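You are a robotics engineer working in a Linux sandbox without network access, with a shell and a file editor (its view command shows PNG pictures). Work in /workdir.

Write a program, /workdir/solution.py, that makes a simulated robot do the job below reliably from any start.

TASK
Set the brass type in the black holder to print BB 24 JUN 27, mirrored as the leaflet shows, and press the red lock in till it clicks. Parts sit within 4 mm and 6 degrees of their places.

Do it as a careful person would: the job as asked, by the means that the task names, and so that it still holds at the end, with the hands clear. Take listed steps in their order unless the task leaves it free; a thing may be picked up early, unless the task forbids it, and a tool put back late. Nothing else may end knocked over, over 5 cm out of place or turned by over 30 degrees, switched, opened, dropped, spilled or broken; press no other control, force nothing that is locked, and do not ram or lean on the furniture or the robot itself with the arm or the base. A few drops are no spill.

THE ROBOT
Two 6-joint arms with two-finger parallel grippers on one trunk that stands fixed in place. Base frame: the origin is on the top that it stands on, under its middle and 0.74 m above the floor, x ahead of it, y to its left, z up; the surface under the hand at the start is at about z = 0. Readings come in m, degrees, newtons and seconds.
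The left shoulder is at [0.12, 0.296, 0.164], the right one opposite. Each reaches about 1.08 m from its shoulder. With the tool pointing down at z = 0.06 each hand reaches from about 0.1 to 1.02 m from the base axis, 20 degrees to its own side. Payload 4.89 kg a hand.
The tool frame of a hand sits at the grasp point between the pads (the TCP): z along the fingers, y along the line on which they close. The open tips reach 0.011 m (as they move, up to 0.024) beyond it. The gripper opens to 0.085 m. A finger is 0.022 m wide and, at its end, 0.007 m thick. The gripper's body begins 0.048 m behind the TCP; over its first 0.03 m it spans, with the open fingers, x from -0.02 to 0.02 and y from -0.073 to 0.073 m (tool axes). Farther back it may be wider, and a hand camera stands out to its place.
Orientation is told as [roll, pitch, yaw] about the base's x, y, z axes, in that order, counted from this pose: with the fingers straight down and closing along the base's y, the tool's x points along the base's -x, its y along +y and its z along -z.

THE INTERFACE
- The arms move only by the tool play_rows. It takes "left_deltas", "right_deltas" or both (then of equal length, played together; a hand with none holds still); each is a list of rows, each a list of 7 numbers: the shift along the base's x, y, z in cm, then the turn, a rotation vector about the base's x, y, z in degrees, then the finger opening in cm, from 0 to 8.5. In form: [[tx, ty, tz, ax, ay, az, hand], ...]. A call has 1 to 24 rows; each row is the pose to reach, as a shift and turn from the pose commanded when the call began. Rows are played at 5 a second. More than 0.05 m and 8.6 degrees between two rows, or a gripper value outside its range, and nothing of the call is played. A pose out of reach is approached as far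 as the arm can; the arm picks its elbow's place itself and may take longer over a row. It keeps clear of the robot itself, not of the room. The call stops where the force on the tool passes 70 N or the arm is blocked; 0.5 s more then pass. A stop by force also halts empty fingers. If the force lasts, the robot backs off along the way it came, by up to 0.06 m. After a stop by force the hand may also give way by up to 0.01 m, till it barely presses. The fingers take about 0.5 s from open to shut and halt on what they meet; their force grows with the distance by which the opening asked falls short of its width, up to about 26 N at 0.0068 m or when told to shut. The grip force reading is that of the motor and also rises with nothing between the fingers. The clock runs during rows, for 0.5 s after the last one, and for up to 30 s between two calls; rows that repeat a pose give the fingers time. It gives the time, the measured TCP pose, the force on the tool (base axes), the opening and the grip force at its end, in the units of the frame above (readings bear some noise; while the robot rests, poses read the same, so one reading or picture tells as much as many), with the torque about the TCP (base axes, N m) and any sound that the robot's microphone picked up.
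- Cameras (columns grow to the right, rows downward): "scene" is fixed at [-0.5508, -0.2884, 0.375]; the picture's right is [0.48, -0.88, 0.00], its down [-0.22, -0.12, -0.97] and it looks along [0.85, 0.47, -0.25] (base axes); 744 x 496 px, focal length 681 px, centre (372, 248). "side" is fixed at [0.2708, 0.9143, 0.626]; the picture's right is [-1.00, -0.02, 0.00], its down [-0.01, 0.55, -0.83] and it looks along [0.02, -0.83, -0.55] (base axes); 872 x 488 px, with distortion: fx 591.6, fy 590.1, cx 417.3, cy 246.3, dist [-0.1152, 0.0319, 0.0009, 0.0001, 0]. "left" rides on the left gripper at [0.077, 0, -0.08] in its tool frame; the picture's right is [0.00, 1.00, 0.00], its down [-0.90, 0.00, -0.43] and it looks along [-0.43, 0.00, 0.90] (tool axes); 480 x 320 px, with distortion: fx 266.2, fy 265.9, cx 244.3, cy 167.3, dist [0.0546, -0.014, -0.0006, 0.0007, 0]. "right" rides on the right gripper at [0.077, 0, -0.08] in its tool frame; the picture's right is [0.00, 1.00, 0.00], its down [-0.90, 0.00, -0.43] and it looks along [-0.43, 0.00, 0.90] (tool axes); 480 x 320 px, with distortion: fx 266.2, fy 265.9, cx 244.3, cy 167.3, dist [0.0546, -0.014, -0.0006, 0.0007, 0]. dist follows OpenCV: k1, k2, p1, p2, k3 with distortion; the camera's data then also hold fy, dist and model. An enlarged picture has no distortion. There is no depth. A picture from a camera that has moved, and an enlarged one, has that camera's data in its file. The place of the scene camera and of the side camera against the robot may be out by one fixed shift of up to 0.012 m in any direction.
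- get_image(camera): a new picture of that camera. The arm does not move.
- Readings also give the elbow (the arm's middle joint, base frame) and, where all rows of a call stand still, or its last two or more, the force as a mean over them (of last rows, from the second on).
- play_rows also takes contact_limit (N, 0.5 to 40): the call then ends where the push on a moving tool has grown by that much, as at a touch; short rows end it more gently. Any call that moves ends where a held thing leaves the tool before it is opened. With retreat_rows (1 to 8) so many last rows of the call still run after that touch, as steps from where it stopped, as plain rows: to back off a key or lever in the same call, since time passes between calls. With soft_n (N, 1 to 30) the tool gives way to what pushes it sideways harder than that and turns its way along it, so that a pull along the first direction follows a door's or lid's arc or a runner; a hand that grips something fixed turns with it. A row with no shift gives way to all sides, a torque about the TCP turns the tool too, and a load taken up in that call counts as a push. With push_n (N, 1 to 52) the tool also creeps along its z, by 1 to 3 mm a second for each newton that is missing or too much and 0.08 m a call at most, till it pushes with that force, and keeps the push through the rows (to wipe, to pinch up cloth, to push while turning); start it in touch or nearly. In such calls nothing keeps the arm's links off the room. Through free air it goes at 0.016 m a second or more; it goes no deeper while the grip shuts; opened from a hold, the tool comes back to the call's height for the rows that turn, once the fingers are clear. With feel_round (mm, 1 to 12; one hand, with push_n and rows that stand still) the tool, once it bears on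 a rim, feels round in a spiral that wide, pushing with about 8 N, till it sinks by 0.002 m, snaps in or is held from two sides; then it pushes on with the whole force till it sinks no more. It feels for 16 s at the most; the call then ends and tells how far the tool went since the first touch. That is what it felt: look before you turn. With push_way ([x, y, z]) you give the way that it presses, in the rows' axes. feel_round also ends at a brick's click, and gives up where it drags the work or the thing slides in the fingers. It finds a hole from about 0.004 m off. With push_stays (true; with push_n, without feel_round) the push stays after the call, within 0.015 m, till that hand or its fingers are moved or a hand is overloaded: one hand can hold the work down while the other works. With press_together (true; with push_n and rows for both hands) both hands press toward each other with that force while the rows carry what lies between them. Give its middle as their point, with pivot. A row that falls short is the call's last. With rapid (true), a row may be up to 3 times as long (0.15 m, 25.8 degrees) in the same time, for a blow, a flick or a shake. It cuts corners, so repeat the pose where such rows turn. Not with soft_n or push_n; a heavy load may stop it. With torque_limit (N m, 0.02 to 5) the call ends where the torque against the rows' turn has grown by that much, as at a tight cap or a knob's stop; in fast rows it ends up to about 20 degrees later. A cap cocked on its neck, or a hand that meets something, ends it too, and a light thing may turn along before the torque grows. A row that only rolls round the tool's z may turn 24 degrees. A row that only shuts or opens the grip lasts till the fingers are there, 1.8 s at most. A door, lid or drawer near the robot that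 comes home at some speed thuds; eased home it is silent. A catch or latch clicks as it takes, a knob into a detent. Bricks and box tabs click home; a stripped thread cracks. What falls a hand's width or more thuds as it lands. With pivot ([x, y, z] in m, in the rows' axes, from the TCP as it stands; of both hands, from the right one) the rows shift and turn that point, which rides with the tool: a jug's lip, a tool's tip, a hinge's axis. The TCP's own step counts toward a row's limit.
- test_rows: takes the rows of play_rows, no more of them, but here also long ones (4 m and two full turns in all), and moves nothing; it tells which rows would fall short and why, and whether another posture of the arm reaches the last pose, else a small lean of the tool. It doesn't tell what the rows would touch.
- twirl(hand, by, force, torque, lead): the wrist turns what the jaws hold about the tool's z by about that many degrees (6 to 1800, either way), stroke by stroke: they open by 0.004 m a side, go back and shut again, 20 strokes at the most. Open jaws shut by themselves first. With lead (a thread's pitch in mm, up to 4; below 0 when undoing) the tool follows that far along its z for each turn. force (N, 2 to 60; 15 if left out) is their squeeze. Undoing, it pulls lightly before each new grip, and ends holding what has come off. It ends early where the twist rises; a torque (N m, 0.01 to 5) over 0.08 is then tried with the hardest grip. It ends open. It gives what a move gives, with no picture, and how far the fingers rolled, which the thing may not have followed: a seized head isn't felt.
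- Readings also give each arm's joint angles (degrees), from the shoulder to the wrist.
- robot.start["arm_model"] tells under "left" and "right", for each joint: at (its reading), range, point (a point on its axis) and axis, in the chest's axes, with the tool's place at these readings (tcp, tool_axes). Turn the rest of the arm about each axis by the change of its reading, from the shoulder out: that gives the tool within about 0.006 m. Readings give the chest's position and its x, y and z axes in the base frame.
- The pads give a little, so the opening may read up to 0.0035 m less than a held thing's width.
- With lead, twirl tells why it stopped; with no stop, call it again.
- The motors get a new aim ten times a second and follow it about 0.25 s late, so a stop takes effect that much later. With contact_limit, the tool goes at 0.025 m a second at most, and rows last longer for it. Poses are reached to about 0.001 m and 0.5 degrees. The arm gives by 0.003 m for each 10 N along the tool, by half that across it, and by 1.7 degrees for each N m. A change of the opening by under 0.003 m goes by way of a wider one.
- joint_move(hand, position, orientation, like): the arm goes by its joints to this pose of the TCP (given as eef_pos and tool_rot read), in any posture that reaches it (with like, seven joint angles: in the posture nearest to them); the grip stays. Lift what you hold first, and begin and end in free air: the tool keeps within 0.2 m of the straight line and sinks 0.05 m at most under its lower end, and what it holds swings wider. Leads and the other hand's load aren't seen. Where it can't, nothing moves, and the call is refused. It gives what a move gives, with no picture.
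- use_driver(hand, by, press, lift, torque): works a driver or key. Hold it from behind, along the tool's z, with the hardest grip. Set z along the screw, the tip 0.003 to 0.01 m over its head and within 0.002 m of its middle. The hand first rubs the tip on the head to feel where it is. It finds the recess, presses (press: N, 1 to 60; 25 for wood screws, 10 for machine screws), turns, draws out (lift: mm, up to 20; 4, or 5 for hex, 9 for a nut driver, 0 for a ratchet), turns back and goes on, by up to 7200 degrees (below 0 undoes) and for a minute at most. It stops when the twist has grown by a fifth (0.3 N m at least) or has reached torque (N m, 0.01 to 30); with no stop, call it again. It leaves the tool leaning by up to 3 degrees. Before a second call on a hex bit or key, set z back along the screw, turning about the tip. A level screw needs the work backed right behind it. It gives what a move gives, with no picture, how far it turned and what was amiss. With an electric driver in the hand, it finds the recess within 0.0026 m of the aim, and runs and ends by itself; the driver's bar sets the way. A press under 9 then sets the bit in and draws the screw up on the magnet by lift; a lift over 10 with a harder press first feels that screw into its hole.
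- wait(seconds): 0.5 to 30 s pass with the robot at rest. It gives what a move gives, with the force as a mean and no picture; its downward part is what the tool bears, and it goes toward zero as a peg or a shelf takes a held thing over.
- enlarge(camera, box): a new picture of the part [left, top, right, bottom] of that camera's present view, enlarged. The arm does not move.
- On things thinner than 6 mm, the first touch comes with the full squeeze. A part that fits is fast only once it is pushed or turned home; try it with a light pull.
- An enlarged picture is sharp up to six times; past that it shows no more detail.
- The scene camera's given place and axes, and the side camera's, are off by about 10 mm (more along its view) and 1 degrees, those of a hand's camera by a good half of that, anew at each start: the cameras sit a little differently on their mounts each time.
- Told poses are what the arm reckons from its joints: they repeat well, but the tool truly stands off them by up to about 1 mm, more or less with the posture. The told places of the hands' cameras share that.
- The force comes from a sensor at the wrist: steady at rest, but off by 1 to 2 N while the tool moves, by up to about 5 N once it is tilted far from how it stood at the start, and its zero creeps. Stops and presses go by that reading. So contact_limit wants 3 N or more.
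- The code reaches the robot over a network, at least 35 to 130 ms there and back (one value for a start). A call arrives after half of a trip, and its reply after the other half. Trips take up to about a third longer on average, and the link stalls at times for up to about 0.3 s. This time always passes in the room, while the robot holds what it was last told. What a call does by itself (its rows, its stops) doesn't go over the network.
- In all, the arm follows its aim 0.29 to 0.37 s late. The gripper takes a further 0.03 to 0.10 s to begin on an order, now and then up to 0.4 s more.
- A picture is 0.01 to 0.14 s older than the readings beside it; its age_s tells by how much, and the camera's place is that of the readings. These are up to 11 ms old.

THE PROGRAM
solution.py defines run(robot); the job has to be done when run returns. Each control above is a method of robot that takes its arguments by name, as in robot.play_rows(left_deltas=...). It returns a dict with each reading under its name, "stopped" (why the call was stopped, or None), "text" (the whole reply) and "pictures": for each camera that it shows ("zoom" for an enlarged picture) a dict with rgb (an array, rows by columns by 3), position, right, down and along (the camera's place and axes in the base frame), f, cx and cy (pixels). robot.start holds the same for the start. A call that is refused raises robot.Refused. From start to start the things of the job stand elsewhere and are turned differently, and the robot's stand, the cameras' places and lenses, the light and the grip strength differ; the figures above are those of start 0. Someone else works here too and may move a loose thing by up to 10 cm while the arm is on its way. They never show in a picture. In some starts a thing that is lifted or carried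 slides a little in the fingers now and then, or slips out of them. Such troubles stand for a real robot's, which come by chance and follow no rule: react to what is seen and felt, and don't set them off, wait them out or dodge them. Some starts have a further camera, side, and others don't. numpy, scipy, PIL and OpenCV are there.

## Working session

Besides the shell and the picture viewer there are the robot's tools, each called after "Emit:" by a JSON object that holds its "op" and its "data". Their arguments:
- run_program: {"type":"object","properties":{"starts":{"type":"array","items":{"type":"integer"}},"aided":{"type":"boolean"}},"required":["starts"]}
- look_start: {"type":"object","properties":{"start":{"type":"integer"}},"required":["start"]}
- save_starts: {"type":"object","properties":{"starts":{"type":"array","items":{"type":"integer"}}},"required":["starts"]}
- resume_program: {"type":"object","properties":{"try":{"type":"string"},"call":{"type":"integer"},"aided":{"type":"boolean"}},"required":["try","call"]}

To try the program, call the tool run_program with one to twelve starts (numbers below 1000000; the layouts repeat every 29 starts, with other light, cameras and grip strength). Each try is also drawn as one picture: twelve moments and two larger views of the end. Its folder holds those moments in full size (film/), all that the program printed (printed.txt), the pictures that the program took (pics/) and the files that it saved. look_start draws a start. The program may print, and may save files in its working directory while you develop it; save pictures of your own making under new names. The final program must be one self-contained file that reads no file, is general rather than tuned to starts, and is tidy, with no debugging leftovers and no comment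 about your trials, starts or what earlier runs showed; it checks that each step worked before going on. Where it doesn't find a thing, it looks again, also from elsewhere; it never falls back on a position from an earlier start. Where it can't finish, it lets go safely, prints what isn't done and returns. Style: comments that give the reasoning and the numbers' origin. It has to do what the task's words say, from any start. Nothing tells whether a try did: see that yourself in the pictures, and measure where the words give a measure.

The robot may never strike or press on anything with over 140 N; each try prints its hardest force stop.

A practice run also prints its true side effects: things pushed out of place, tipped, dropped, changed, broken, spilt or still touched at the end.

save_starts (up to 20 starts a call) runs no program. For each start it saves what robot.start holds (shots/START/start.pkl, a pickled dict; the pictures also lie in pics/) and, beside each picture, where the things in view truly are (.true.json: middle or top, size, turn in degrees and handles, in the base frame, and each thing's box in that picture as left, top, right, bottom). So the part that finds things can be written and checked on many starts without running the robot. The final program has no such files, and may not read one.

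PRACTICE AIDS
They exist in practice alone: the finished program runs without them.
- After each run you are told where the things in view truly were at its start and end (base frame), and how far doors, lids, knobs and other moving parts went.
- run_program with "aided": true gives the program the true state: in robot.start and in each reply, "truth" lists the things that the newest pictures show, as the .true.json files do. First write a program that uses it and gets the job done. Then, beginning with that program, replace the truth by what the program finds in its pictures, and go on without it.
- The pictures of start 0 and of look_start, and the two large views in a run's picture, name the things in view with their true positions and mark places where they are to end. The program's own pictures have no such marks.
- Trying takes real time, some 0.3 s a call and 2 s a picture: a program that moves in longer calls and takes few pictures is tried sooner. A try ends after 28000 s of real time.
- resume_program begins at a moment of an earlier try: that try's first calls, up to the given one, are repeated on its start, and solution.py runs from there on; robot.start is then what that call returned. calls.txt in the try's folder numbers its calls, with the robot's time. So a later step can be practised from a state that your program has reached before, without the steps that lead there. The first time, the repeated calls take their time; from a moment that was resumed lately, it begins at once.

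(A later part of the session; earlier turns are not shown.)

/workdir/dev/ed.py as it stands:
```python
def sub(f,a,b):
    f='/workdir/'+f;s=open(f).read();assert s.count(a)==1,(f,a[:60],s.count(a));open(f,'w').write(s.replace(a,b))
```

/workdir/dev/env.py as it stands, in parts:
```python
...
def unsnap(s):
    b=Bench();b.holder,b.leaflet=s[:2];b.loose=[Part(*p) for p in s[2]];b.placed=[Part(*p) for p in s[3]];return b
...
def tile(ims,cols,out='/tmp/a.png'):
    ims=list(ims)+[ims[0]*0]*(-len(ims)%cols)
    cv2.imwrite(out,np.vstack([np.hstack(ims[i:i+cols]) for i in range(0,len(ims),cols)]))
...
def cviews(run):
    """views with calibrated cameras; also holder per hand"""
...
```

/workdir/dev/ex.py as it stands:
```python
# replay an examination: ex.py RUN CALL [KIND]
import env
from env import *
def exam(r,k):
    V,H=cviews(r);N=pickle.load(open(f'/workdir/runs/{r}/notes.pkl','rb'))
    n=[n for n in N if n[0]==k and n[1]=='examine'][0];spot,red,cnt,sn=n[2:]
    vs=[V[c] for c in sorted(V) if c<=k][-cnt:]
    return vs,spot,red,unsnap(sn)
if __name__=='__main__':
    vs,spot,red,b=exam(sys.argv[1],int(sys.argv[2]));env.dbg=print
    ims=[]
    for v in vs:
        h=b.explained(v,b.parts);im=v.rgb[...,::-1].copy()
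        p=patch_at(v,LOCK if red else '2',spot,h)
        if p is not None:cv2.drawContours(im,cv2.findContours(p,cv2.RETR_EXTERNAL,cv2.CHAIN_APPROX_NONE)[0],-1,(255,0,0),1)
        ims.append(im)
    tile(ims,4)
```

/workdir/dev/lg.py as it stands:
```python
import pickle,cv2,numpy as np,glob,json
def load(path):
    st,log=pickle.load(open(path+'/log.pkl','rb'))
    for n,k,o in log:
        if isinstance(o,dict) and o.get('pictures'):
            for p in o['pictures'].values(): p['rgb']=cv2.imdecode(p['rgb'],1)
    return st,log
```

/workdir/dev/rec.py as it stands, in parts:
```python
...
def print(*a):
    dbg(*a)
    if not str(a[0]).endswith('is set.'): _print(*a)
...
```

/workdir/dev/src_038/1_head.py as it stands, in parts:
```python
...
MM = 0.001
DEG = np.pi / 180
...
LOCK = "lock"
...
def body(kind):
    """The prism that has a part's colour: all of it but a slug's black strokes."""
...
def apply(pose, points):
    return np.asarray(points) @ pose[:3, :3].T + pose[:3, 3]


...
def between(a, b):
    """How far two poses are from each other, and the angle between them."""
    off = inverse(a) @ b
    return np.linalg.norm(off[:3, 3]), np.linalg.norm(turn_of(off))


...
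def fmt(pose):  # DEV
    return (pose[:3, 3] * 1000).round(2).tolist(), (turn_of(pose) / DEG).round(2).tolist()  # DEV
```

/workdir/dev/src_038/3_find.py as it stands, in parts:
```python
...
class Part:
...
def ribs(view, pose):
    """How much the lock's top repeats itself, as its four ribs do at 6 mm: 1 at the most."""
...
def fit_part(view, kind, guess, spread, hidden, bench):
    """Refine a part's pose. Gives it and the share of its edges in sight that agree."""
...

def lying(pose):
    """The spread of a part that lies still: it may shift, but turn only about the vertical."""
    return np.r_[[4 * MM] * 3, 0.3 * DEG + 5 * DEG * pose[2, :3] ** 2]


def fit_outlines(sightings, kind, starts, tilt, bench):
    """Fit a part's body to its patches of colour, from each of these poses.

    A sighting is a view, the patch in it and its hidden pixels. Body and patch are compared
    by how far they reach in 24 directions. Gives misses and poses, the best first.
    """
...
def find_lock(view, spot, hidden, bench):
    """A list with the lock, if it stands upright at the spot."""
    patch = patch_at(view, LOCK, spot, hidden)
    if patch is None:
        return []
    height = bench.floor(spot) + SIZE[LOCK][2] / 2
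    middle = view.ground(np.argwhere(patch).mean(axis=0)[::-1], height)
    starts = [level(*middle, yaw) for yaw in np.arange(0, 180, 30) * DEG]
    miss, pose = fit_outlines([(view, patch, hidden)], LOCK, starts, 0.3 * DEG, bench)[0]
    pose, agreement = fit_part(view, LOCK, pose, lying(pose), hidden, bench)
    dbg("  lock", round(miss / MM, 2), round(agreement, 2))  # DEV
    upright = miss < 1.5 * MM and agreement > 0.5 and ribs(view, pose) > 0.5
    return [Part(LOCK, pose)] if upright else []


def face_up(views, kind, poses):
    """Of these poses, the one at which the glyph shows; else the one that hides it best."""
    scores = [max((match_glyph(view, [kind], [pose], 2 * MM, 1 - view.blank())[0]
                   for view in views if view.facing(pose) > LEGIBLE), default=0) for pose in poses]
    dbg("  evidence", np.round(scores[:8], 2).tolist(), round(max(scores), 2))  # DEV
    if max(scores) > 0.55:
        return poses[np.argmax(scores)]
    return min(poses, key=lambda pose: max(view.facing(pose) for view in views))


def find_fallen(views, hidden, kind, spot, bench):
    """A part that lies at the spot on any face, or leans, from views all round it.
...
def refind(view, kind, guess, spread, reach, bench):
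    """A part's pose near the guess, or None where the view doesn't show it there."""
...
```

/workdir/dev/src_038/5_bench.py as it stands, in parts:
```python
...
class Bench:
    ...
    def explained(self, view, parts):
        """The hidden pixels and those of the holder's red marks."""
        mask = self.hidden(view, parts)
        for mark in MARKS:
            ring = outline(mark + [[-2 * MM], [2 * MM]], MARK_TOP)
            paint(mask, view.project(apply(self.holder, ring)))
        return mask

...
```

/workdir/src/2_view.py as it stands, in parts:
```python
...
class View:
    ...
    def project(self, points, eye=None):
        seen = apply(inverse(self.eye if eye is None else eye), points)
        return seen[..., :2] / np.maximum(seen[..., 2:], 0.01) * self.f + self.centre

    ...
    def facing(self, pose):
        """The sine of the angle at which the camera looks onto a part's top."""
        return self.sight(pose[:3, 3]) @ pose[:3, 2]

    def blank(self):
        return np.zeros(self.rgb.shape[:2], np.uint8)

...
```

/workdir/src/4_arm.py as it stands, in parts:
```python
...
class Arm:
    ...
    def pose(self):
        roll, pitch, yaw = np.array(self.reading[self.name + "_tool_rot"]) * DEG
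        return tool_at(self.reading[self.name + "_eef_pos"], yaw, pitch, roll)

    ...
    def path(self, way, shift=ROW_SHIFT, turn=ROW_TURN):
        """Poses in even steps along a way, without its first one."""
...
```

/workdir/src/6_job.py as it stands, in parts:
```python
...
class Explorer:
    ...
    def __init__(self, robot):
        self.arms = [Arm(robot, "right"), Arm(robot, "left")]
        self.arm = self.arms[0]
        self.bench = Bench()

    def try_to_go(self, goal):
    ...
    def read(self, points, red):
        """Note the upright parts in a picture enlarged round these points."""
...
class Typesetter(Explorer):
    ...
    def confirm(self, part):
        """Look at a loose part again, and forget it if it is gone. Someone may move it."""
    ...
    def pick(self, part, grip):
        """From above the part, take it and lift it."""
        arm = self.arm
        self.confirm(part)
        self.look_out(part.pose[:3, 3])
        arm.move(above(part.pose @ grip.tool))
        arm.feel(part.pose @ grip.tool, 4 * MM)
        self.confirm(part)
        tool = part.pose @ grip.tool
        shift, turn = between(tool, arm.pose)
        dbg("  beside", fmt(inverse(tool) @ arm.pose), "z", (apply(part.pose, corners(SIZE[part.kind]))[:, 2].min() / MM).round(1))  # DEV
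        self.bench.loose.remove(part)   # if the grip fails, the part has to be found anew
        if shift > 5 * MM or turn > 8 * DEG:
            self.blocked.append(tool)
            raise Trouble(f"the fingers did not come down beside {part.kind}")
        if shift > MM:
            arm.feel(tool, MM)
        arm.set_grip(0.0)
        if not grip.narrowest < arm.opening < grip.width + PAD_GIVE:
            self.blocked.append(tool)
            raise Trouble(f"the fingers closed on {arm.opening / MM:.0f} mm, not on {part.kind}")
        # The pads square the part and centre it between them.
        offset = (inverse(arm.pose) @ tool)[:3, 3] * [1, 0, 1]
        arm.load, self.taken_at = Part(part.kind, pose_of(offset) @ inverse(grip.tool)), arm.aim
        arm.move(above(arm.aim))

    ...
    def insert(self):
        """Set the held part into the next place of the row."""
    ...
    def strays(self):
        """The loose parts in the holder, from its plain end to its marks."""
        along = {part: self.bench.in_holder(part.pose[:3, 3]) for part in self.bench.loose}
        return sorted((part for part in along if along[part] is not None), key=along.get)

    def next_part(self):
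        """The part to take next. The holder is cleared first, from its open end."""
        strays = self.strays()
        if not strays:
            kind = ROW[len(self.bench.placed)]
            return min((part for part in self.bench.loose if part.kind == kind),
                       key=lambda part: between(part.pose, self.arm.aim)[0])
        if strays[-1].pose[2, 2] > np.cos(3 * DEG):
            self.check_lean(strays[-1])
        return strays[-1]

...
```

```bash
cd /workdir; cat src/1_head.py src/4_arm.py
```

```text
"""Set the date coder's brass type to print BB 24 JUN 27 and press the red lock home.

The hand cameras do all the seeing. Each is first calibrated on the holder, which is
screwed to the table. Every part is then read by its raised glyph, gripped across its
28 mm, measured again in the fingers together with the pocket, and lowered in by touch.
Lengths are in metres and angles in radians unless a comment says otherwise; a pose is
a 4 x 4 matrix in the base frame.
"""
import re
from dataclasses import dataclass
from functools import lru_cache, partial
from itertools import pairwise, product

import cv2
import numpy as np
from scipy import ndimage
from scipy.optimize import least_squares, minimize
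from scipy.spatial.transform import Rotation

MM = 0.001
DEG = np.pi / 180

# ---------------------------------------------------------------------------------------
# The things of the job. Their sizes were measured in enlarged hand-camera pictures.
# ---------------------------------------------------------------------------------------

# Part frame: origin in the middle, x along the line of print, y to the top of the
# letters, z out of the printing face.
LOCK = "lock"
WIDTH = {"2": 16, "3": 16, "4": 16, "5": 16, "7": 16, "BB": 30,
         "JAN": 44, "JUN": 44, "JUL": 44, LOCK: 20}
SIZE = {kind: np.array([width, 28, 34 if kind == LOCK else 26]) * MM
        for kind, width in WIDTH.items()}
SLUGS = [kind for kind in WIDTH if kind != LOCK]

# Steps 2 to 8 of the leaflet: from the holder's plain end to its red marks.
ROW = ["7", "2", "JUN", "4", "2", "BB", LOCK]

# Holder frame: origin on the table under the pocket's middle, x towards the red marks,
# y away from the label. A part stands right when its frame is parallel to this one.
POCKET = np.array([81.3, 14.75]) * MM    # half length, half width
BLOCK = np.array([92.7, 22.2]) * MM     # half sizes of the black block
PLATE = np.array([[-114, -49], [114, 39]]) * MM
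LABEL = np.array([[-75, -45], [75, -30.9]]) * MM
MARKS = [np.array([[62.5, y - 2.42], [78.8, y + 2.42]]) * MM for y in (-18.6, 18.6)]
SCREWS = np.array(list(product((-104, 104), (-39, 29), [10.15]))) * MM
PLATE_TOP, FLOOR, RIM, MARK_TOP = 8 * MM, 16 * MM, 26 * MM, 27 * MM
TRAY_FLOOR = 5 * MM

# The leaflet leans back at 60 degrees on a flat foot. Its frame: origin in the middle of
# the line where the sheet's plane meets the table, x along the print, y to the back.
LEAFLET_SLOPE = 60 * DEG
LEAFLET = np.array([420, 198, 265]) * MM

STROKE, RELIEF = 2.4 * MM, 1.9 * MM   # width and height of a glyph's strokes
LEGIBLE = np.sin(27 * DEG)            # from lower down, the strokes' flanks run together
BEVEL = 0.2 * MM                      # rounded corners make a body look this much smaller
WEDGE = 3 * MM, 6 * MM                # the lock's foot is chamfered this far in and up


def prism(profile, half_depth):
    """The corners of a profile in x and z, anticlockwise, at both its ends in y."""
    return np.array([[(x, y, z) for x, z in profile] for y in (-half_depth, half_depth)])


def body(kind):
    """The prism that has a part's colour: all of it but a slug's black strokes."""
    x, y, z = SIZE[kind] / 2 - BEVEL
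    if kind == LOCK:
        right = [(x - WEDGE[0], -z), (x, WEDGE[1] - z), (x, z)]
    else:
        right = [(x, -z - BEVEL), (x, z + BEVEL - RELIEF)]
    return prism(right + [(-x, z) for x, z in reversed(right)], y)


def arc(x, y, rx, ry, start, end):
    """Points on an elliptic arc, from start to end degrees."""
    angles = np.linspace(start, end, 9) * DEG
    return list(zip(x + rx * np.cos(angles), y + ry * np.sin(angles)))


# The middle lines of the strokes, mirrored as they stand on the slugs. The spare
# slugs are listed too, so that each is read as what it is and not as its nearest likeness.
LETTER_PITCH, FONT_UNIT = 13.7, 0.98 * MM
FONT = {
    "2": [arc(0, 5.3, 4.3, 4.35, 6, 200) + [(4.3, -9.65), (-4.3, -9.65)]],
    "3": [arc(0.1, 5.1, 3.85, 4.55, 20, 270), arc(0.1, -4.55, 4.35, 5.1, 90, 340)],
    "4": [[(-2.65, -9.65), (-2.65, 9.65), (4.25, -4.3), (-4.9, -4.3)]],
    "5": [[(-3.65, 9.65), (3.25, 9.65), (3.65, 0.9)] + arc(0.1, -3.6, 4.35, 6.0, 87, 336)],
    "7": [[(4.3, 9.65), (-4.3, 9.65), (1.75, -9.65)]],
    "A": [[(-4.35, -9.65), (0, 9.65), (4.35, -9.65)], [(-3, -3.9), (3, -3.9)]],
    "B": [[(4.4, 0.55)] + arc(0.6, 5.1, 4.2, 4.55, 270, 90) + [(4.4, 9.65), (4.4, -9.65)]
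          + arc(0.5, -4.55, 4.7, 5.1, 270, 90)],
    "J": [[(-3.75, 9.65)] + arc(0.35, -4.9, 4.1, 4.75, 180, 355)],
    "L": [[(4.3, 9.65), (4.3, -9.65), (-4.35, -9.65)]],
    "N": [[(-4.35, 9.65), (-4.35, -9.65), (4.35, 9.65), (4.35, -9.65)]],
    "U": [[(-4.35, 9.65)] + arc(0, -4.9, 4.35, 4.75, 180, 360) + [(4.35, 9.65)]],
}


# ---------------------------------------------------------------------------------------
# Poses
# ---------------------------------------------------------------------------------------

def pose_of(position=(0, 0, 0), turn=(0, 0, 0)):
    """The pose with this position and rotation vector."""
    pose = np.eye(4)
    pose[:3, :3] = Rotation.from_rotvec(turn).as_matrix()
    pose[:3, 3] = position
    return pose


def level(x, y, z, yaw):
    return pose_of((x, y, z), (0, 0, yaw))


def nudged(pose, step):
    """The pose shifted by step[:3] and turned by step[3:], both in its own axes."""
    return pose @ pose_of(step[:3], step[3:6])


def raised(pose, height):
    return pose_of((0, 0, height)) @ pose


def apply(pose, points):
    return np.asarray(points) @ pose[:3, :3].T + pose[:3, 3]


def inverse(pose):
    return np.linalg.inv(pose)


def turn_of(pose):
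    return Rotation.from_matrix(pose[:3, :3]).as_rotvec()


def step_of(pose):
    """A pose as the six numbers that nudged() takes."""
    return np.r_[pose[:3, 3], turn_of(pose)]


def yaw_of(pose):
    return np.arctan2(pose[1, 0], pose[0, 0])


def wrap(angle):
    return (angle + np.pi) % (2 * np.pi) - np.pi


def between(a, b):
    """How far two poses are from each other, and the angle between them."""
    off = inverse(a) @ b
    return np.linalg.norm(off[:3, 3]), np.linalg.norm(turn_of(off))


# The turns that bring each face of a part down, the upright one first.
FACES = [pose_of(turn=np.array(turn) * DEG) for turn in
         [(0, 0, 0), (90, 0, 0), (0, 90, 0), (-90, 0, 0), (0, -90, 0), (180, 0, 0)]]


def resting_face(pose):
    return max(FACES, key=lambda face: face[2, :3] @ pose[2, :3])


def resting_yaw(pose):
    """The yaw of a part on whichever face it lies."""
    return yaw_of(pose @ inverse(resting_face(pose)))


def corners(size):
    return np.array(list(product((-0.5, 0.5), repeat=3))) * size


def outline(box, z):
    """The corners of a level rectangle, anticlockwise."""
    (x0, y0), (x1, y1) = box
    return np.array([(x0, y0, z), (x1, y0, z), (x1, y1, z), (x0, y1, z)])


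def box_distance(points, pose, size):
    """How far the points are from a box; below zero inside it."""
    beyond = np.abs(apply(inverse(pose), points)) - np.asarray(size) / 2
    return (np.linalg.norm(np.maximum(beyond, 0), axis=-1)
            + np.minimum(beyond.max(axis=-1), 0))


def tip_reach(opening):
    """How far the fingertips stand beyond the TCP, found by touching the table with them."""
    return np.interp(opening, [0.028, 0.038, 0.050, 0.085], [0.0237, 0.0227, 0.0207, 0.011])


def finger_sections(opening, padding=0.0):
    """For each finger, the corners of its cross sections from tip to palm, in tool axes."""
    inner, tip = opening / 2 / MM, tip_reach(opening) / MM
    # Half width, inner y, outer y and z in mm, as the side camera shows the gripper.
    sections = [(11, inner, inner + 8, tip + padding / MM), (12, inner, inner + 14, tip - 14),
                (13.5, inner, inner + 19, tip - 32), (19.5, inner - 3, inner + 40, tip - 44),
                (20, 5, 73, -48), (20, 5, 73, -78)]
    pad = padding / MM
    return np.array([[[(x * (half + pad), side * y, z) for x in (-1, 1) for y in (near, far + pad)]
                      for half, near, far, z in sections] for side in (-1, 1)]) * MM


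def fmt(pose):  # DEV
    return (pose[:3, 3] * 1000).round(2).tolist(), (turn_of(pose) / DEG).round(2).tolist()  # DEV


# ---------------------------------------------------------------------------------------
# An arm
# ---------------------------------------------------------------------------------------

ROW_SHIFT, ROW_TURN = 0.04, 8 * DEG     # a little under the most that one row may do
ROWS_A_CALL = 20                        # keeps the turn of a call under half a round
CARRY = 0.095                           # TCP height: a held part clears the set slugs by 1 cm
HIGH = 0.34                             # TCP height: the fingers clear the leaflet by 5 cm
WIDE = 0.085                            # fully open, the fingers hide least of the picture
PAD_GIVE = 3.5 * MM                     # the opening may read this much under a part's width
DOWN = np.diag([-1.0, 1.0, -1.0, 1.0])  # the tool's axes at roll, pitch and yaw zero
WRIST, WRIST_OFFSET = 0.242, 0.134      # arm model: behind the TCP, beside the arm's plane


class Trouble(Exception):
    """A step did not work and may be tried again; the text says what was seen or felt."""


class Lost(Exception):
    """The job cannot go on."""


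def tool_at(position, yaw=0.0, pitch=0.0, roll=0.0):
    turn = Rotation.from_euler("xyz", [roll, pitch, yaw]).as_rotvec()
    return pose_of(position, turn) @ DOWN


@lru_cache(None)
def hand_balls(opening):
    """The hand in tool axes: points on the fingers, then the camera, palm and wrist."""
    points = [np.linspace(left, right, 5) for finger in finger_sections(opening)
              for pair in pairwise(finger) for section in np.linspace(*pair, 3)
              for left, right in (section[[0, 2]], section[[1, 3]])]
    balls = [(0.082, 0, -0.088, 0.027), (0.05, 0, -0.1, 0.015), (0, 0, -WRIST, 0.062)]
    balls += [(0, 0, z, 0.044) for z in (-0.11, -0.14, -0.17, -0.2)]
    return np.vstack([np.pad(np.vstack(points), [(0, 0), (0, 1)]), balls])


class Arm:
    """One arm with its gripper and its camera."""

    def __init__(self, robot, name):
        self.robot, self.name, self.reading = robot, name, robot.start
        self.side = 1 if name == "left" else -1
        self.foot = np.array(robot.start["arm_model"][name]["point"][0][:2])
        # Parked here, it leaves the other arm all the table.
        self.parking = tool_at((0.38, self.side * 0.56, HIGH + 0.02))
        self.camera = Camera(robot.start["pictures"][name], self.pose)
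        # Rows count from the commanded pose. Joint friction leaves the measured pose some
        # 0.3 mm off it, so the commanded one is kept here.
        self.aim, self.grip = self.pose, WIDE
        self.load = None      # what the hand holds: a Part with its pose in tool axes
        self.holder = None    # the holder's pose; the two arms differ on it by a millimetre or two
        self.heard_click = False

    @property
    def pose(self):
        roll, pitch, yaw = np.array(self.reading[self.name + "_tool_rot"]) * DEG
        return tool_at(self.reading[self.name + "_eef_pos"], yaw, pitch, roll)

    @property
    def opening(self):
        return round(self.reading[self.name + "_opening"], 3)

    force = property(lambda self: np.array(self.reading[self.name + "_wrist_force"]))  # DEV
    def heading(self, pose):
        """The yaw at which the last joint would stand in the middle of its range."""
        x, y = apply(pose, (0, 0, -WRIST))[:2] - self.foot
        return np.arctan2(y, x) + self.side * np.arcsin(min(WRIST_OFFSET / np.hypot(x, y), 1))

    def coordinates(self, pose):
        """Position, yaw, pitch and roll, with the yaw counted as the last joint winds."""
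        roll, pitch, yaw = Rotation.from_matrix((pose @ DOWN)[:3, :3]).as_euler("xyz")
        heading = self.heading(pose)
        return np.array([*pose[:3, 3], heading + wrap(yaw - heading), pitch, roll])

    def path(self, way, shift=ROW_SHIFT, turn=ROW_TURN):
        """Poses in even steps along a way, without its first one."""
        poses = []
        for a, b in pairwise(map(self.coordinates, way)):
            turned = np.hypot(b[3] - a[3], b[4] - a[4]) + abs(b[5] - a[5])
            count = int(np.ceil(max(np.linalg.norm((b - a)[:3]) / shift, turned / turn)))
            poses += [tool_at(c[:3], *c[3:]) for c in np.linspace(a, b, count + 1)[1:]]
        return poses or [way[-1]]

    def hull(self, pose, opening):
        """Balls, as rows of x, y, z and radius, that take in the hand and the wrist."""
        heading = self.heading(pose)
        across = np.array([-np.sin(heading), np.cos(heading), 0])
        back = np.cross(across, pose[:3, 2])
        knuckle = apply(pose, (0, 0, -WRIST)) + 0.1 * back / np.linalg.norm(back)
        hand = hand_balls(opening)
        return np.vstack([np.column_stack([apply(pose, hand[:, :3]), hand[:, 3]]),
                          [*knuckle, 0.06], [*(knuckle + self.side * 0.127 * across), 0.06]])

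    def rows(self, poses):
        rows, last = [], np.zeros(3)
        for pose in poses:
            # Past half a round, the turn has to be told the long way.
            short = turn_of(pose @ inverse(self.aim))
            long = short * (1 - 2 * np.pi / max(np.linalg.norm(short), 1e-9))
            last = min(short, long, key=lambda turn: np.linalg.norm(turn - last))
            rows.append([*(pose - self.aim)[:3, 3] * 100, *last / DEG, self.grip * 100])
        return {self.name + "_deltas": np.array(rows).tolist()}

    def reaches(self, way):
        """Whether the arm can follow this way from where it is without meeting the robot."""
        poses = self.path([self.aim, *way], shift=0.5, turn=50 * DEG)
        if any(abs(self.coordinates(pose)[3] - self.heading(pose)) > 168 * DEG for pose in way):
            return False   # the last joint ends at 175 degrees
        try:
            return "every row is in reach" in self.robot.test_rows(**self.rows(poses))["text"]
        except self.robot.Refused:
            return False

    def play(self, poses, **options):
        """Pass through these poses, a row each. Says whether the last one was reached."""
        for first in range(0, len(poses), ROWS_A_CALL):
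            batch = poses[first:first + ROWS_A_CALL]
            self.reading = self.robot.play_rows(**self.rows(batch), **options)
            self.heard_click |= bool(re.search(r"heard.*(snap|click)", self.reading["text"]))
            stopped = bool(self.reading["stopped"])
            way, self.aim = (batch[-1] - self.aim)[:3, 3], batch[-1].copy()
            if stopped and way.any():   # the commanded pose is then as far along as the tool got
                self.aim[:3, 3] += way * (way @ (self.pose - self.aim)[:3, 3]) / (way @ way)
            shift, turn = between(self.aim, self.pose)
            astray = shift > 2 * MM or turn > 1.5 * DEG
            # A tenth of each small miss is taken over, so that the kept pose cannot drift.
            miss = step_of(inverse(self.aim) @ self.pose)
            self.aim = self.pose if astray else nudged(self.aim, 0.1 * miss)
            if self.load and self.opening < 10 * MM:
                kind, self.load = self.load.kind, None
                raise Trouble(f"{kind} slipped out of the fingers")
            if stopped or astray:
                return False
        return True

    def move(self, *way):
        """Follow a way through free air; more gently with a part in the hand."""
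        shift = 0.025 if self.load else ROW_SHIFT
        if self.play(self.path([self.aim, *way], shift)):
            return
        # After a press, the first move ends off by as much as the arm had given way.
        if not self.reading["stopped"] and between(self.aim, way[-1])[0] < 0.02:
            self.play(self.path([self.aim, way[-1]], shift))
        # At the edge of its reach it stays a few millimetres short, which does no harm.
        if self.reading["stopped"] or between(self.aim, way[-1])[0] > 5 * MM:
            reason = self.reading["stopped"] or "out of reach"
            raise Trouble(f"the {self.name} arm stopped short ({reason})")

    def feel(self, goal, shift, force=4.0):
        """Move to the goal unless something is touched. Says whether the goal was reached."""
        return self.play(self.path([self.aim, goal], shift), contact_limit=force)

        if opening != self.grip:
            self.grip = opening
            self.play([self.aim] * 4)   # the fingers may take 0.4 s to begin and 0.5 s to move

    def look(self, points=None):
        """A picture of all that the camera sees, or enlarged round these points."""
        camera, size = self.camera, self.camera.size
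        middle, zoom = size / 2, 1.0
        if points is not None:
            seen = apply(inverse(nudged(self.pose @ camera.mount, camera.error)), points)
            pixels = seen[:, :2] / np.maximum(seen[:, 2:], 0.01) * camera.f + camera.centre
            low, high = np.clip([pixels.min(axis=0), pixels.max(axis=0)], 0, size)
            middle = (low + high) / 2
            zoom = np.clip(np.min(size / np.maximum(high - low, 1)), 1, 6)
        corner = np.clip(middle - size / zoom / 2, 0, size - size / zoom)
        box = np.r_[corner, np.minimum(corner + size / zoom, size)].tolist()
        picture = self.robot.enlarge(camera=self.name, box=box)["pictures"]["zoom"]
        if points is None:
            camera.learn_colour_cast(picture["rgb"])
        return View(picture, camera, self.opening, self.load)
```

```bash
cd /workdir/dev; sed -n '287,300p' ../runs/044_start79/dev.txt | cut -c1-200; cat rf.py; cat exall.py
```

```text
[659] pick BB right 2 0.79 0.03 3
[661]   refind BB 0.93 0.8 ([-0.73, 7.41, 3.12], [-0.85, 0.8, -1.01])
[662]   unread []
[665]   refind BB 0.72 0.83 ([0.07, 13.92, -4.91], [0.0, 0.25, -0.53])
[665]   beside ([13.2, 0.26, -6.86], [0.53, -0.05, -0.12]) z -5.5
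[665] Trying again: the fingers did not come down beside BB.
[666] search ['BB']
[671]   unread [(False, [383.0, -171.0])]
[693]   fallen BB 7 [0.42, 0.42, 0.58, 0.58, 0.7]
[693]   evidence [0.0, 0.0, 0.41, 0.35, 0.0, 0.0, 0.41, 0.35] 0.41
[693]   fallen BB ([380.99, -168.6, 15.94], [-111.67, -124.66, 20.91]) [-0.31 -0.05 -0.95]
[696]   holder 1.0 ([-0.17, -0.33, -0.17], [0.0, 0.01, -0.03])
[697]   refind 7 0.93 0.97 ([0.52, -0.42, 0.59], [-0.12, 0.3, 0.02])
[697]   at 7 ([0.52, -0.42, 0.59], [-0.12, 0.3, 0.02]) 833.8
import env
from env import *
ims=[];env.dbg=lambda *a:print(*a)
for a in sys.argv[2:]:
    r,c=a.split(':');V,H=cviews(r);N=pickle.load(open(f'/workdir/runs/{r}/notes.pkl','rb'))
    for k in map(int,c.split(',')):
        n=[n for n in N if n[0]==k and n[1]=='refind'][0];v=V[k]
        kind,guess,spread,reach,sn=n[2:]
        keep=[];fp=env.fit_part
        def spy(*a):
            keep.append(fp(*a));return keep[-1]
        env.fit_part=spy;refind(v,kind,guess,spread,reach,unsnap(sn));env.fit_part=fp
        ims.append(draw(v,keep[0][0] if keep else guess,partial(part_edges,kind),S=1.3))
tile(ims,int(sys.argv[1]))
# replay all examinations; saves results for comparison
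import env
from env import *
from ex import exam
import inspect,os
out={};old=pickle.load(open('/tmp/ex_old.pkl','rb')) if os.path.exists('/tmp/ex_old.pkl') else {}
for path in sorted(glob.glob('/workdir/runs/'+sys.argv[1]+'_start*')):
    r=path.split('/')[-1];N=[n for n in pickle.load(open(path+'/notes.pkl','rb')) if n[1]=='examine']
    if r in('026_start15','026_start17'):N=N[:3]
    if not N:continue
    V,H=cviews(r)
    for n in N:
        k=n[0];spot,red,cnt,sn=n[2:];b=unsnap(sn);vs=[V[c] for c in sorted(V) if c<=k][-cnt:]
        hid=[b.explained(v,b.parts) for v in vs]
        for kind in b.missing:
            if (kind==LOCK)!=red:continue
            L=[];env.dbg=lambda *a:L.append(a[-1] if 'fallen' in a[0] else a[-1]);t=time.time()
            f=find_fallen(vs,hid,kind,spot,*[b]*('bench' in inspect.signature(find_fallen).parameters))
            out[r,k,kind]=f and (f[0],f[1].pose)
            o=old.get((r,k,kind))
            d=o and f and between(o[1],f[1].pose)
            if old and not(d and d[0]<1.5*MM and d[1]<4*DEG and f[0]<0.6*MM):print(r,k,kind,cnt,L,'old',o and round(o[0]/MM,2),d and (round(d[0]/MM,1),round(d[1]/DEG)),f and f[1].pose[2].round(2).tolist(),round(time.time()-t,1))
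print(len(out),np.percentile([v[0]/MM for v in out.values() if v],[50,90,100]).round(2))
pickle.dump(out,open('/tmp/ex_new.pkl','wb'))
```

```bash
cd /workdir/dev; cat > d3.py <<'E'
import env
from env import *
r='044_start79';V,H=cviews(r);N=pickle.load(open(f'/workdir/runs/{r}/notes.pkl','rb'))
n=[n for n in N if n[0]==661 and n[1]=='refind'][0]
kind,guess,spread,reach,sn=n[2:]
b=unsnap(sn)
new=refind(V[661],kind,guess,spread,reach,b)
print(fmt(guess),fmt(new))
ims=[]
for k in (630,633,636,639,642,645,649,661,665):
    v=V[k];im=cv2.resize(v.rgb[...,::-1],None,fx=1.0,fy=1.0)
    for p,c in ((guess,(0,255,0)),(new,(255,0,0))):
        P=v.project(apply(p,np.vstack(body(kind))))
        for i in range(4):
            for a,bb in ((i,(i+1)%4),(4+i,4+(i+1)%4),(i,i+4)):
                cv2.line(im,tuple(P[a].round().astype(int).tolist()),tuple(P[bb].round().astype(int).tolist()),c,1)
    ims.append(im)
tile(ims,3)
E
python3 d3.py
```

```text
([381.08, -168.65, 15.91], [-112.03, -124.68, 21.63]) ([387.2, -168.86, 10.65], [-111.11, -125.59, 19.77])
```

View /tmp/a.png

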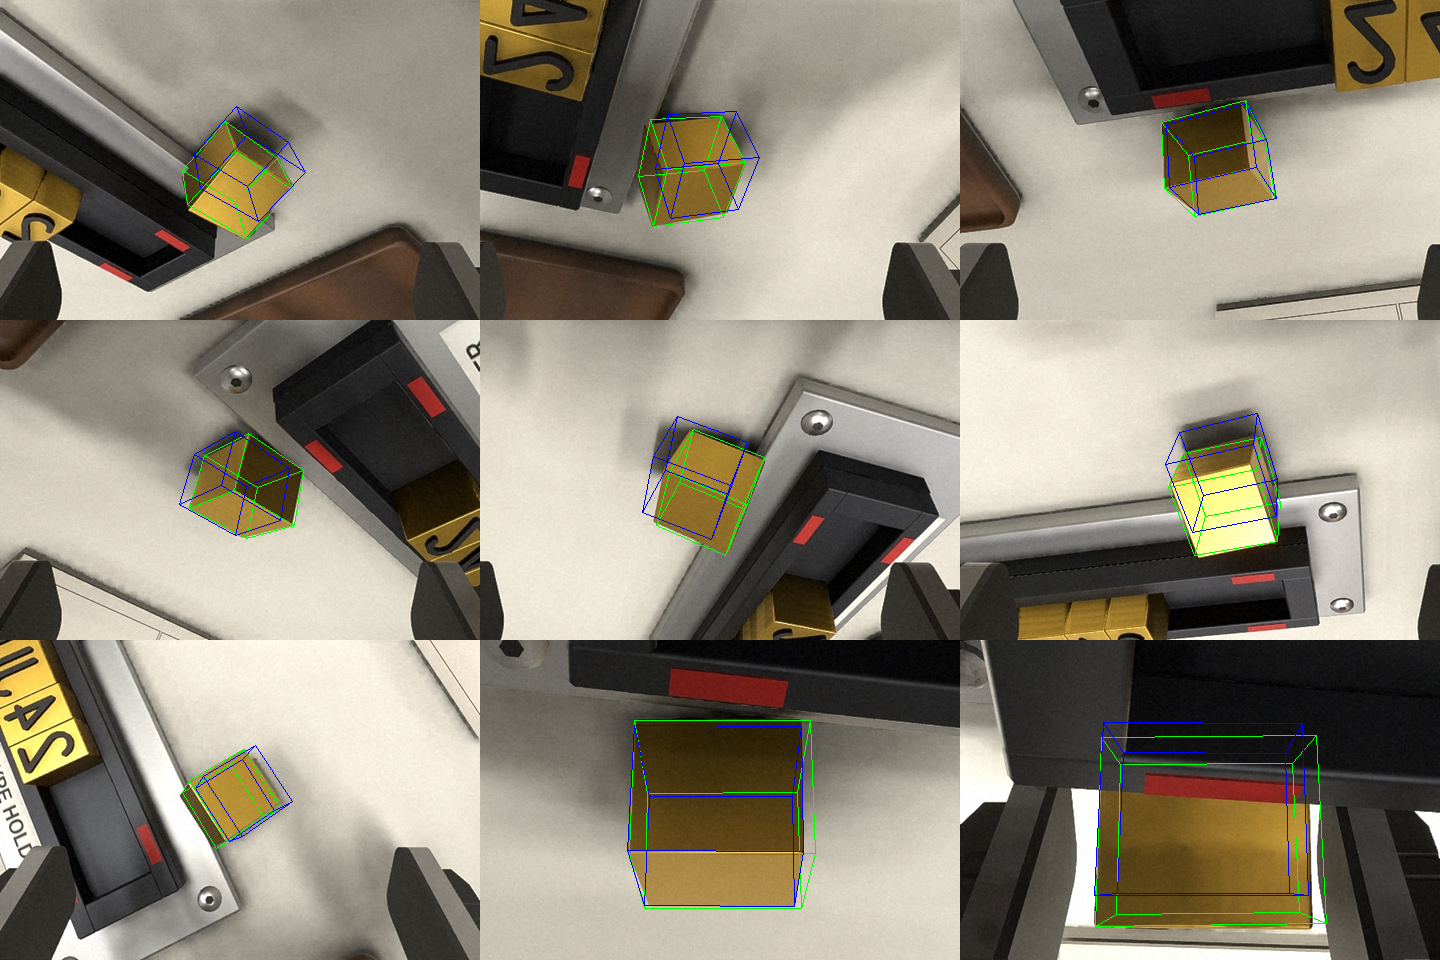

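```bash
cd /workdir/dev; cp -r ../src src_044; cat ed.py; cat > /tmp/e.py <<'E'
import sys;sys.path.insert(0,'/workdir/dev')
from ed import sub
sub('3_find.py','''def lying(pose):
    """The spread of a part that lies still: it may shift, but turn only about the vertical."""
    return np.r_[[4 * MM] * 3, 0.3 * DEG + 5 * DEG * pose[2, :3] ** 2]
''','''def lying(pose):
    """The spread of a part that lies still: it may shift, but turn only about the vertical.

    An upright part may stand on the table or in a tray. Any other was put down or measured
    from all round, and one view cannot tell its height better.
    """
    up = pose[2, :3] ** 2
    height = 4 * MM if upright(pose) else 0.3 * MM
    return np.r_[4 * MM * (1 - up) + height * up, 0.3 * DEG + 5 * DEG * up]
''')
sub('3_find.py','''    upright = miss < 1.5 * MM and agreement > 0.5 and ribs(view, pose) > 0.5
    return [Part(LOCK, pose)] if upright else []
''','''    stands = miss < 1.5 * MM and agreement > 0.5 and ribs(view, pose) > 0.5
    return [Part(LOCK, pose)] if stands else []
''')
sub('3_find.py','''    """Of these poses, the one at which the glyph shows; else the one that hides it best."""''',
'''    """Of these poses, the one at which the glyph shows; else the first that hides it best."""''')
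sub('3_find.py','''    return min(poses, key=lambda pose: max(view.facing(pose) for view in views))''',
'''    return min(poses, key=lambda pose: max(0, *(view.facing(pose) for view in views)))''')
sub('1_head.py','''def resting_face(pose):''','''def upright(pose):
    return pose[2, 2] > np.cos(3 * DEG)


def resting_face(pose):''')
sub('6_job.py','''        if strays[-1].pose[2, 2] > np.cos(3 * DEG):''','''        if upright(strays[-1].pose):''')
sub('6_job.py','''        arm = self.arm
        self.confirm(part)
        self.look_out''','''        arm, planned = self.arm, part.pose @ grip.tool
        self.confirm(part)
        self.look_out''')
s=open('/workdir/src/6_job.py').read().replace('self.blocked.append(tool)','self.blocked.append(planned)');open('/workdir/src/6_job.py','w').write(s)
E
python3 /tmp/e.py; diff -r src_044 ../src | wc -l
cat > d4.py <<'E'
import env
from env import *
env.dbg=lambda *a:print(*a)
r='044_start79';V,H=cviews(r);N=pickle.load(open(f'/workdir/runs/{r}/notes.pkl','rb'))
n=[n for n in N if n[1]=='examine' and n[0]>=649][0]
k=n[0];spot,red,cnt,sn=n[2:];b=unsnap(sn);vs=[V[c] for c in sorted(V) if c<=k][-cnt:]
f=find_fallen(vs,[b.explained(v,b.parts) for v in vs],'BB',spot,b)[1];print(fmt(f.pose))
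n=[n for n in N if n[0]==661 and n[1]=='refind'][0]
kind,guess,spread,reach,sn=n[2:];b=unsnap(sn)
for g in (guess,f.pose):
    p=refind(V[661],kind,g,lying(g),reach,b)
    p=g if p is None else p
    q=refind(V[665],kind,p,lying(p),reach,b)
    print('direct',fit_part(V[665],kind,p,lying(p),V[665].blank(),b)[1])
E
python3 d4.py
```

```text
def sub(f,a,b):
    f='/workdir/'+f;s=open(f).read();assert s.count(a)==1,(f,a[:60],s.count(a));open(f,'w').write(s.replace(a,b))
0
  fallen BB 7 [0.41, 0.41, 0.58, 0.59, 0.68]
  evidence [0.0, 0.0, 0.4, 0.35, 0.0, 0.0, 0.4, 0.35] 0.4
([381.07, -168.65, 15.92], [-111.99, -124.78, 21.63])
  refind BB 0.93 0.81 ([-0.74, 7.41, 3.12], [-0.85, 0.8, -1.0])
  refind BB 0.72 0.98 ([-1.47, 13.69, -4.88], [0.02, 0.11, -1.8])
direct 0.48214285714285715
  refind BB 0.93 0.81 ([-0.75, 7.43, 3.13], [-0.82, 0.84, -0.94])
  refind BB 0.72 0.98 ([-1.47, 13.7, -4.88], [0.02, 0.12, -1.82])
direct 0.48214285714285715Traceback (most recent call last):
  File "/tmp/e.py", line 3, in <module>
    sub('3_find.py','''def lying(pose):
    ~~~^^^^^^^^^^^^^^^^^^^^^^^^^^^^^^^^
        """The spread of a part that lies still: it may shift, but turn only about the vertical."""
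        ^^^^^^^^^^^^^^^^^^^^^^^^^^^^^^^^^^^^^^^^^^^^^^^^^^^^^^^^^^^^^^^^^^^^^^^^^^^^^^^^^^^^^^^^^^^
    ...<9 lines>...
        return np.r_[4 * MM * (1 - up) + height * up, 0.3 * DEG + 5 * DEG * up]
        ^^^^^^^^^^^^^^^^^^^^^^^^^^^^^^^^^^^^^^^^^^^^^^^^^^^^^^^^^^^^^^^^^^^^^^^
    ''')
    ^^^^
  File "/workdir/dev/ed.py", line 2, in sub
    f='/workdir/'+f;s=open(f).read();assert s.count(a)==1,(f,a[:60],s.count(a));open(f,'w').write(s.replace(a,b))
                      ~~~~^^^
FileNotFoundError: [Errno 2] No such file or directory: '/workdir/3_find.py'
```

```bash
cd /workdir/dev; sed -i "s#sub('#sub('src/#" /tmp/e.py; python3 /tmp/e.py; diff -r src_044 ../src | wc -l; python3 d4.py
```

```text
50
  fallen BB 7 [0.41, 0.41, 0.58, 0.59, 0.68]
  evidence [0.0, 0.0, 0.4, 0.35, 0.0, 0.0, 0.4, 0.35] 0.4
([381.02, -168.66, 15.86], [174.39, 11.93, -31.02])
  refind BB 0.93 0.7 ([0.47, 0.68, 0.65], [-0.07, 1.02, -2.98])
  refind BB 0.67 1.0 ([-0.8, 5.46, -1.5], [0.02, -0.04, -0.32])
direct 1.0
  refind BB 0.98 0.89 ([-0.77, 0.4, 0.16], [1.12, 0.34, -0.18])
  refind BB 0.67 1.0 ([0.45, -0.0, -0.17], [0.02, -0.0, 0.18])
direct 1.0
```

```bash
cd /workdir/dev; cat > d5.py <<'E'
import env
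from env import *
from multiprocessing import Pool
def job(path):
    r=path.split('/')[-1]
    try:N=[n for n in pickle.load(open(path+'/notes.pkl','rb')) if n[1]=='refind']
    except Exception:return []
    N=[n for n in N if len(n)==7 and not upright(n[3]) and np.allclose(n[4][:3],4*MM)]
    if not N:return []
    V,H=cviews(r);out=[]
    for n in N:
        kind,guess,spread,reach,sn=n[2:];v=V[n[0]];b=unsnap(sn)
        a=refind(v,kind,guess,spread,reach,b);c=refind(v,kind,guess,lying(guess),reach,b)
        out.append((r,n[0],kind,*[None if p is None else round(between(p,guess)[0]/MM,1) for p in (a,c)],None if a is None or c is None else round(between(a,c)[0]/MM,1)))
    return out
R=sum(Pool(4).map(job,sorted(glob.glob('/workdir/runs/03*_start*')+glob.glob('/workdir/runs/04*_start*'))),[])
R=[r for r in R if r[0]!='044_start79']
print(len(R),'old fail',sum(r[3] is None for r in R),'new fail',sum(r[4] is None for r in R))
for i in (3,4):print(np.percentile([r[i] for r in R if r[i] is not None],[50,90,99,100]))
for r in R:
    if r[3] is None or r[4] is None or r[5]>2.5 or r[4]>4:print(r)
E
nproc; time python3 d5.py
```

```text
2
445 old fail 52 new fail 68
[ 1.     3.96   8.116 10.6  ]
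[0.6   1.7   3.424 5.8  ]
('030_start34', 333, 'BB', None, None, None)
('030_start34', 376, 'BB', None, None, None)
('031_start46', 169, '2', np.float64(4.8), np.float64(1.6), np.float64(3.4))
('031_start46', 802, 'BB', None, None, None)
('031_start46', 845, 'BB', None, None, None)
('031_start46', 976, 'lock', None, None, None)
('031_start46', 1020, 'lock', None, None, None)
('031_start48', 158, '2', np.float64(6.3), np.float64(1.3), np.float64(6.4))
('031_start48', 173, '2', np.float64(9.0), np.float64(3.6), np.float64(8.2))
('031_start48', 188, '2', np.float64(8.3), None, None)
('031_start48', 191, '2', np.float64(3.8), np.float64(0.8), np.float64(3.8))
('031_start48', 240, '2', np.float64(7.5), np.float64(0.3), np.float64(7.6))
('031_start48', 243, '2', np.float64(3.1), np.float64(0.8), np.float64(3.1))
('031_start51', 300, '4', np.float64(4.6), np.float64(4.2), np.float64(0.4))
('032_start48', 204, '2', np.float64(6.4), np.float64(0.4), np.float64(6.6))
('032_start48', 222, '2', np.float64(2.8), np.float64(0.8), np.float64(2.6))
('032_start49', 164, '2', None, None, None)
('032_start49', 203, '2', None, None, None)
('032_start49', 907, 'lock', None, None, None)
('032_start50', 807, 'lock', None, None, None)
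('032_start50', 849, 'lock', None, None, None)
('032_start52', 576, 'BB', None, None, None)
('032_start52', 619, 'BB', None, None, None)
('032_start52', 802, 'lock', None, None, None)
('032_start52', 844, 'lock', None, None, None)
('032_start53', 565, 'BB', None, None, None)
('032_start53', 605, 'BB', None, None, None)
('032_start53', 608, 'BB', None, None, None)
('032_start54', 203, '2', None, np.float64(0.6), None)
('032_start54', 239, '2', None, np.float64(0.4), None)
('032_start55', 366, '2', np.float64(6.5), np.float64(0.6), np.float64(6.7))
('032_start55', 381, '2', np.float64(7.1), None, None)
('032_start55', 384, '2', np.float64(4.1), np.float64(0.5), np.float64(3.9))
('032_start55', 541, 'BB', None, None, None)
('032_start55', 580, 'BB', None, None, None)
('032_start55', 595, 'BB', None, None, None)
('032_start56', 305, 'JUN', None, None, None)
('032_start56', 496, 'BB', None, None, None)
('032_start56', 539, 'BB', None, None, None)
('034_start1023', 147, '7', None, None, None)
('034_start1023', 183, '7', None, None, None)
('034_start1023', 186, '7', None, None, None)
('034_start1023', 331, '7', np.float64(1.1), np.float64(5.8), np.float64(4.8))
('036_start1027', 202, '7', np.float64(4.8), np.float64(0.2), np.float64(4.7))
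('036_start1031', 155, '2', np.float64(3.0), np.float64(0.5), np.float64(2.7))
('037_start67', 313, '4', np.float64(6.7), None, None)
('037_start67', 316, '4', np.float64(1.5), None, None)
('037_start67', 347, '4', np.float64(6.5), None, None)
('037_start68', 968, 'BB', np.float64(10.6), np.float64(1.8), np.float64(9.9))
('037_start68', 971, 'BB', np.float64(3.0), np.float64(1.7), np.float64(3.7))
('042_start1040', 158, '7', np.float64(2.3), None, None)
('042_start2004', 192, '7', np.float64(9.3), None, None)
('042_start2004', 196, '7', np.float64(4.0), None, None)
('042_start2004', 237, '7', np.float64(8.1), None, None)
('042_start2004', 287, '7', None, None, None)
('042_start2004', 291, '7', None, None, None)
('042_start2004', 341, '7', np.float64(4.9), None, None)
('042_start2014', 270, '2', np.float64(5.3), np.float64(0.6), np.float64(5.2))
('043_start61', 323, '2', np.float64(6.8), np.float64(0.4), np.float64(7.1))
('043_start61', 381, '2', np.float64(6.4), None, None)
('043_start61', 439, '2', np.float64(6.8), np.float64(0.3), np.float64(7.0))
('043_start61', 475, '2', np.float64(6.3), np.float64(2.4), np.float64(7.0))
('043_start61', 493, '2', np.float64(6.3), np.float64(2.2), np.float64(6.8))
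('043_start61', 511, '2', np.float64(6.3), np.float64(2.5), np.float64(6.9))
('043_start61', 529, '2', np.float64(6.2), np.float64(2.3), np.float64(6.6))
('043_start61', 547, '2', np.float64(6.2), np.float64(2.0), np.float64(6.6))
('043_start61', 763, '2', np.float64(6.8), np.float64(0.5), np.float64(7.1))
('043_start61', 781, '2', np.float64(7.9), None, None)
('043_start61', 785, '2', np.float64(3.3), np.float64(0.3), np.float64(3.2))
('044_start73', 399, '4', np.float64(6.2), np.float64(0.3), np.float64(6.4))
('044_start73', 417, '4', np.float64(5.0), None, None)
('044_start73', 421, '4', None, None, None)
('044_start73', 461, '4', np.float64(6.6), np.float64(0.2), np.float64(6.7))
('044_start73', 479, '4', np.float64(7.6), None, None)
('044_start73', 483, '4', None, None, None)
('044_start73', 523, '4', np.float64(4.9), None, None)
('044_start73', 527, '4', None, None, None)
('044_start73', 721, 'BB', None, None, None)
('044_start73', 762, 'BB', None, None, None)
('044_start73', 766, 'BB', None, None, None)
('044_start73', 779, 'BB', None, None, None)
('044_start74', 160, '2', np.float64(2.4), np.float64(1.0), np.float64(3.2))
('044_start74', 178, '2', np.float64(6.1), None, None)
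('044_start74', 295, 'JUN', None, np.float64(0.2), None)
('044_start74', 641, '4', np.float64(3.3), None, None)
('044_start74', 749, '2', np.float64(3.8), np.float64(3.5), np.float64(6.9))
('044_start74', 753, '2', None, None, None)
('044_start74', 795, '2', np.float64(3.4), None, None)
('044_start74', 912, 'BB', None, None, None)
('044_start74', 956, 'BB', None, None, None)
('044_start75', 161, '2', np.float64(5.5), np.float64(2.4), np.float64(4.0))
('044_start75', 165, '2', np.float64(4.2), np.float64(0.7), np.float64(3.7))
('044_start75', 384, '4', np.float64(4.1), np.float64(1.7), np.float64(2.9))
('044_start75', 505, '2', np.float64(5.8), None, None)
('044_start76', 691, 'lock', None, None, None)
('044_start76', 732, 'lock', None, None, None)
('044_start76', 736, 'lock', None, None, None)
('044_start77', 187, '2', None, None, None)
('044_start77', 228, '2', None, None, None)
('044_start77', 667, 'BB', None, None, None)
('044_start77', 708, 'BB', None, None, None)
('044_start77', 712, 'BB', None, None, None)
('044_start77', 978, 'lock', None, None, None)
('044_start77', 1022, 'lock', None, None, None)
real	0m44.688s
user	1m10.172s
sys	0m2.870s
```

```bash
cd /workdir/dev; cat > d6.py <<'E'
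import env
from env import *
ims=[]
def wire(v,im,p,kind,c):
    P=v.project(apply(p,np.vstack(body(kind))));n=len(P)//2
    for i in range(n):
        for a,bb in ((i,(i+1)%n),(n+i,n+(i+1)%n),(i,i+n)):
            cv2.line(im,tuple(P[a].round().astype(int).tolist()),tuple(P[bb].round().astype(int).tolist()),c,1)
for a in sys.argv[2:]:
    r,c=a.split(':');V,H=cviews(r);N=pickle.load(open(f'/workdir/runs/{r}/notes.pkl','rb'))
    for k in map(int,c.split(',')):
        n=[n for n in N if n[0]==k and n[1]=='refind'][0];v=V[k]
        kind,guess,spread,reach,sn=n[2:]
        im=v.rgb[...,::-1].copy();wire(v,im,guess,kind,(0,255,0))
        cv2.putText(im,r[4:]+':%d'%k+' z%.0f '%(guess[2,3]*1e3)+str(guess[2,:3].round(1)),(4,14),0,.45,(255,0,0),1)
        ims.append(im)
tile(ims,int(sys.argv[1]))
E
python3 d6.py 3 043_start61:323,381,439,781 042_start2004:192,237,341 044_start73:417,479 044_start74:178,641 037_start67:313; grep -n "fallen 2\|evidence\|pick 2\|aside\|Trying" ../runs/043_start61/dev.txt | sed -n 1,50p | cut -c1-170
```

```text
37:[109] pick 2 left 0 0.0 0.028 3
43:[121] Trying again: dropped 2.
51:[133] pick 2 left 0 0.0 0.028 3
57:[143] Trying again: dropped 2.
65:[155] pick 2 left 0 0.0 0.028 3
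94:[237] aside ([240.0, 120.0, 13.0], [0.0, 0.0, 150.0]) 3
109:[265] pick 2 left 0 0.0 0.028 3
114:[273] Trying again: 2 slipped out of the fingers.
117:[303]   fallen 2 7 [0.38, 0.38, 0.38, 0.79, 0.79]
118:[303]   evidence [0.67, 0.86, 0.15, 0.23, 0.67, 0.86, 0.16, 0.23] 0.86
119:[303]   fallen 2 ([200.56, 69.38, 14.32], [41.6, -100.99, -100.99]) [-0.7   0.71  0.  ]
130:[321] pick 2 left 2 0.0 0.016 3
136:[332] Trying again: dropped 2.
139:[361]   fallen 2 7 [0.35, 0.35, 0.35, 0.76, 0.76]
140:[361]   evidence [0.66, 0.87, 0.15, 0.21, 0.66, 0.87, 0.15, 0.21] 0.87
141:[361]   fallen 2 ([200.98, 69.41, 14.27], [44.08, -98.8, -98.8]) [-0.74  0.67  0.  ]
152:[379] pick 2 left 2 0.0 0.016 3
158:[390] Trying again: dropped 2.
161:[419]   fallen 2 7 [0.38, 0.38, 0.38, 0.8, 0.8]
162:[419]   evidence [0.65, 0.85, 0.17, 0.25, 0.64, 0.85, 0.17, 0.25] 0.85
163:[419]   fallen 2 ([202.83, 73.15, 14.21], [43.84, -99.01, -99.01]) [-0.74  0.67  0.  ]
174:[437] pick 2 left 2 0.0 0.016 3
179:[465] aside ([240.0, 80.0, 14.0], [69.28, -69.28, -69.28]) 3
182:[473] pick 2 left 2 0.0 0.016 3
187:[483] aside ([240.0, 80.0, 14.0], [69.28, -69.28, -69.28]) 3
190:[491] pick 2 left 2 0.0 0.016 3
195:[501] aside ([240.0, 80.0, 14.0], [69.28, -69.28, -69.28]) 3
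198:[509] pick 2 left 2 0.0 0.016 3
203:[519] aside ([240.0, 80.0, 14.0], [69.28, -69.28, -69.28]) 3
206:[527] pick 2 left 2 0.0 0.016 3
211:[537] aside ([240.0, 80.0, 14.0], [69.28, -69.28, -69.28]) 3
214:[545] pick 2 left 2 0.0 0.016 3
219:[555] aside ([240.0, 80.0, 14.0], [69.28, -69.28, -69.28]) 3
221:[559] Trying again: 2 slipped out of the fingers.
224:[589]   fallen 2 7 [0.38, 0.38, 0.38, 0.73, 0.73]
225:[589]   evidence [0.6, 0.87, 0.38, 0.38, 0.6, 0.87, 0.38, 0.38] 0.87
226:[589]   fallen 2 ([278.11, 79.71, 22.42], [69.15, -69.49, -69.49]) [-1.  0.  0.]
237:[599] pick 2 left 1 0.79 0.016 3
242:[609] aside ([240.0, 80.0, 13.0], [-0.0, -0.0, -90.0]) 3
244:[612] Trying again: 2 slipped out of the fingers.
258:[628] pick 2 left 0 0.0 0.028 3
260:[630] Trying again: 2 is no longer where it was seen.
273:[668] pick 2 left 0 0.0 0.028 3
275:[670] Trying again: 2 is no longer where it was seen.
288:[708] pick 2 left 0 0.0 0.028 3
294:[719] Trying again: 2 is not seen in the fingers as it was taken.
295:[721] aside ([400.0, 100.0, 13.0], [-0.0, -0.0, -90.0]) 3
296:[722] Trying again: 2 slipped out of the fingers.
299:[751]   fallen 2 7 [0.34, 0.34, 0.71, 0.71, 1.31]
300:[751]   evidence [0.31, 0.32, 0.85, 0.61, 0.31, 0.32, 0.85, 0.61] 0.85
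```

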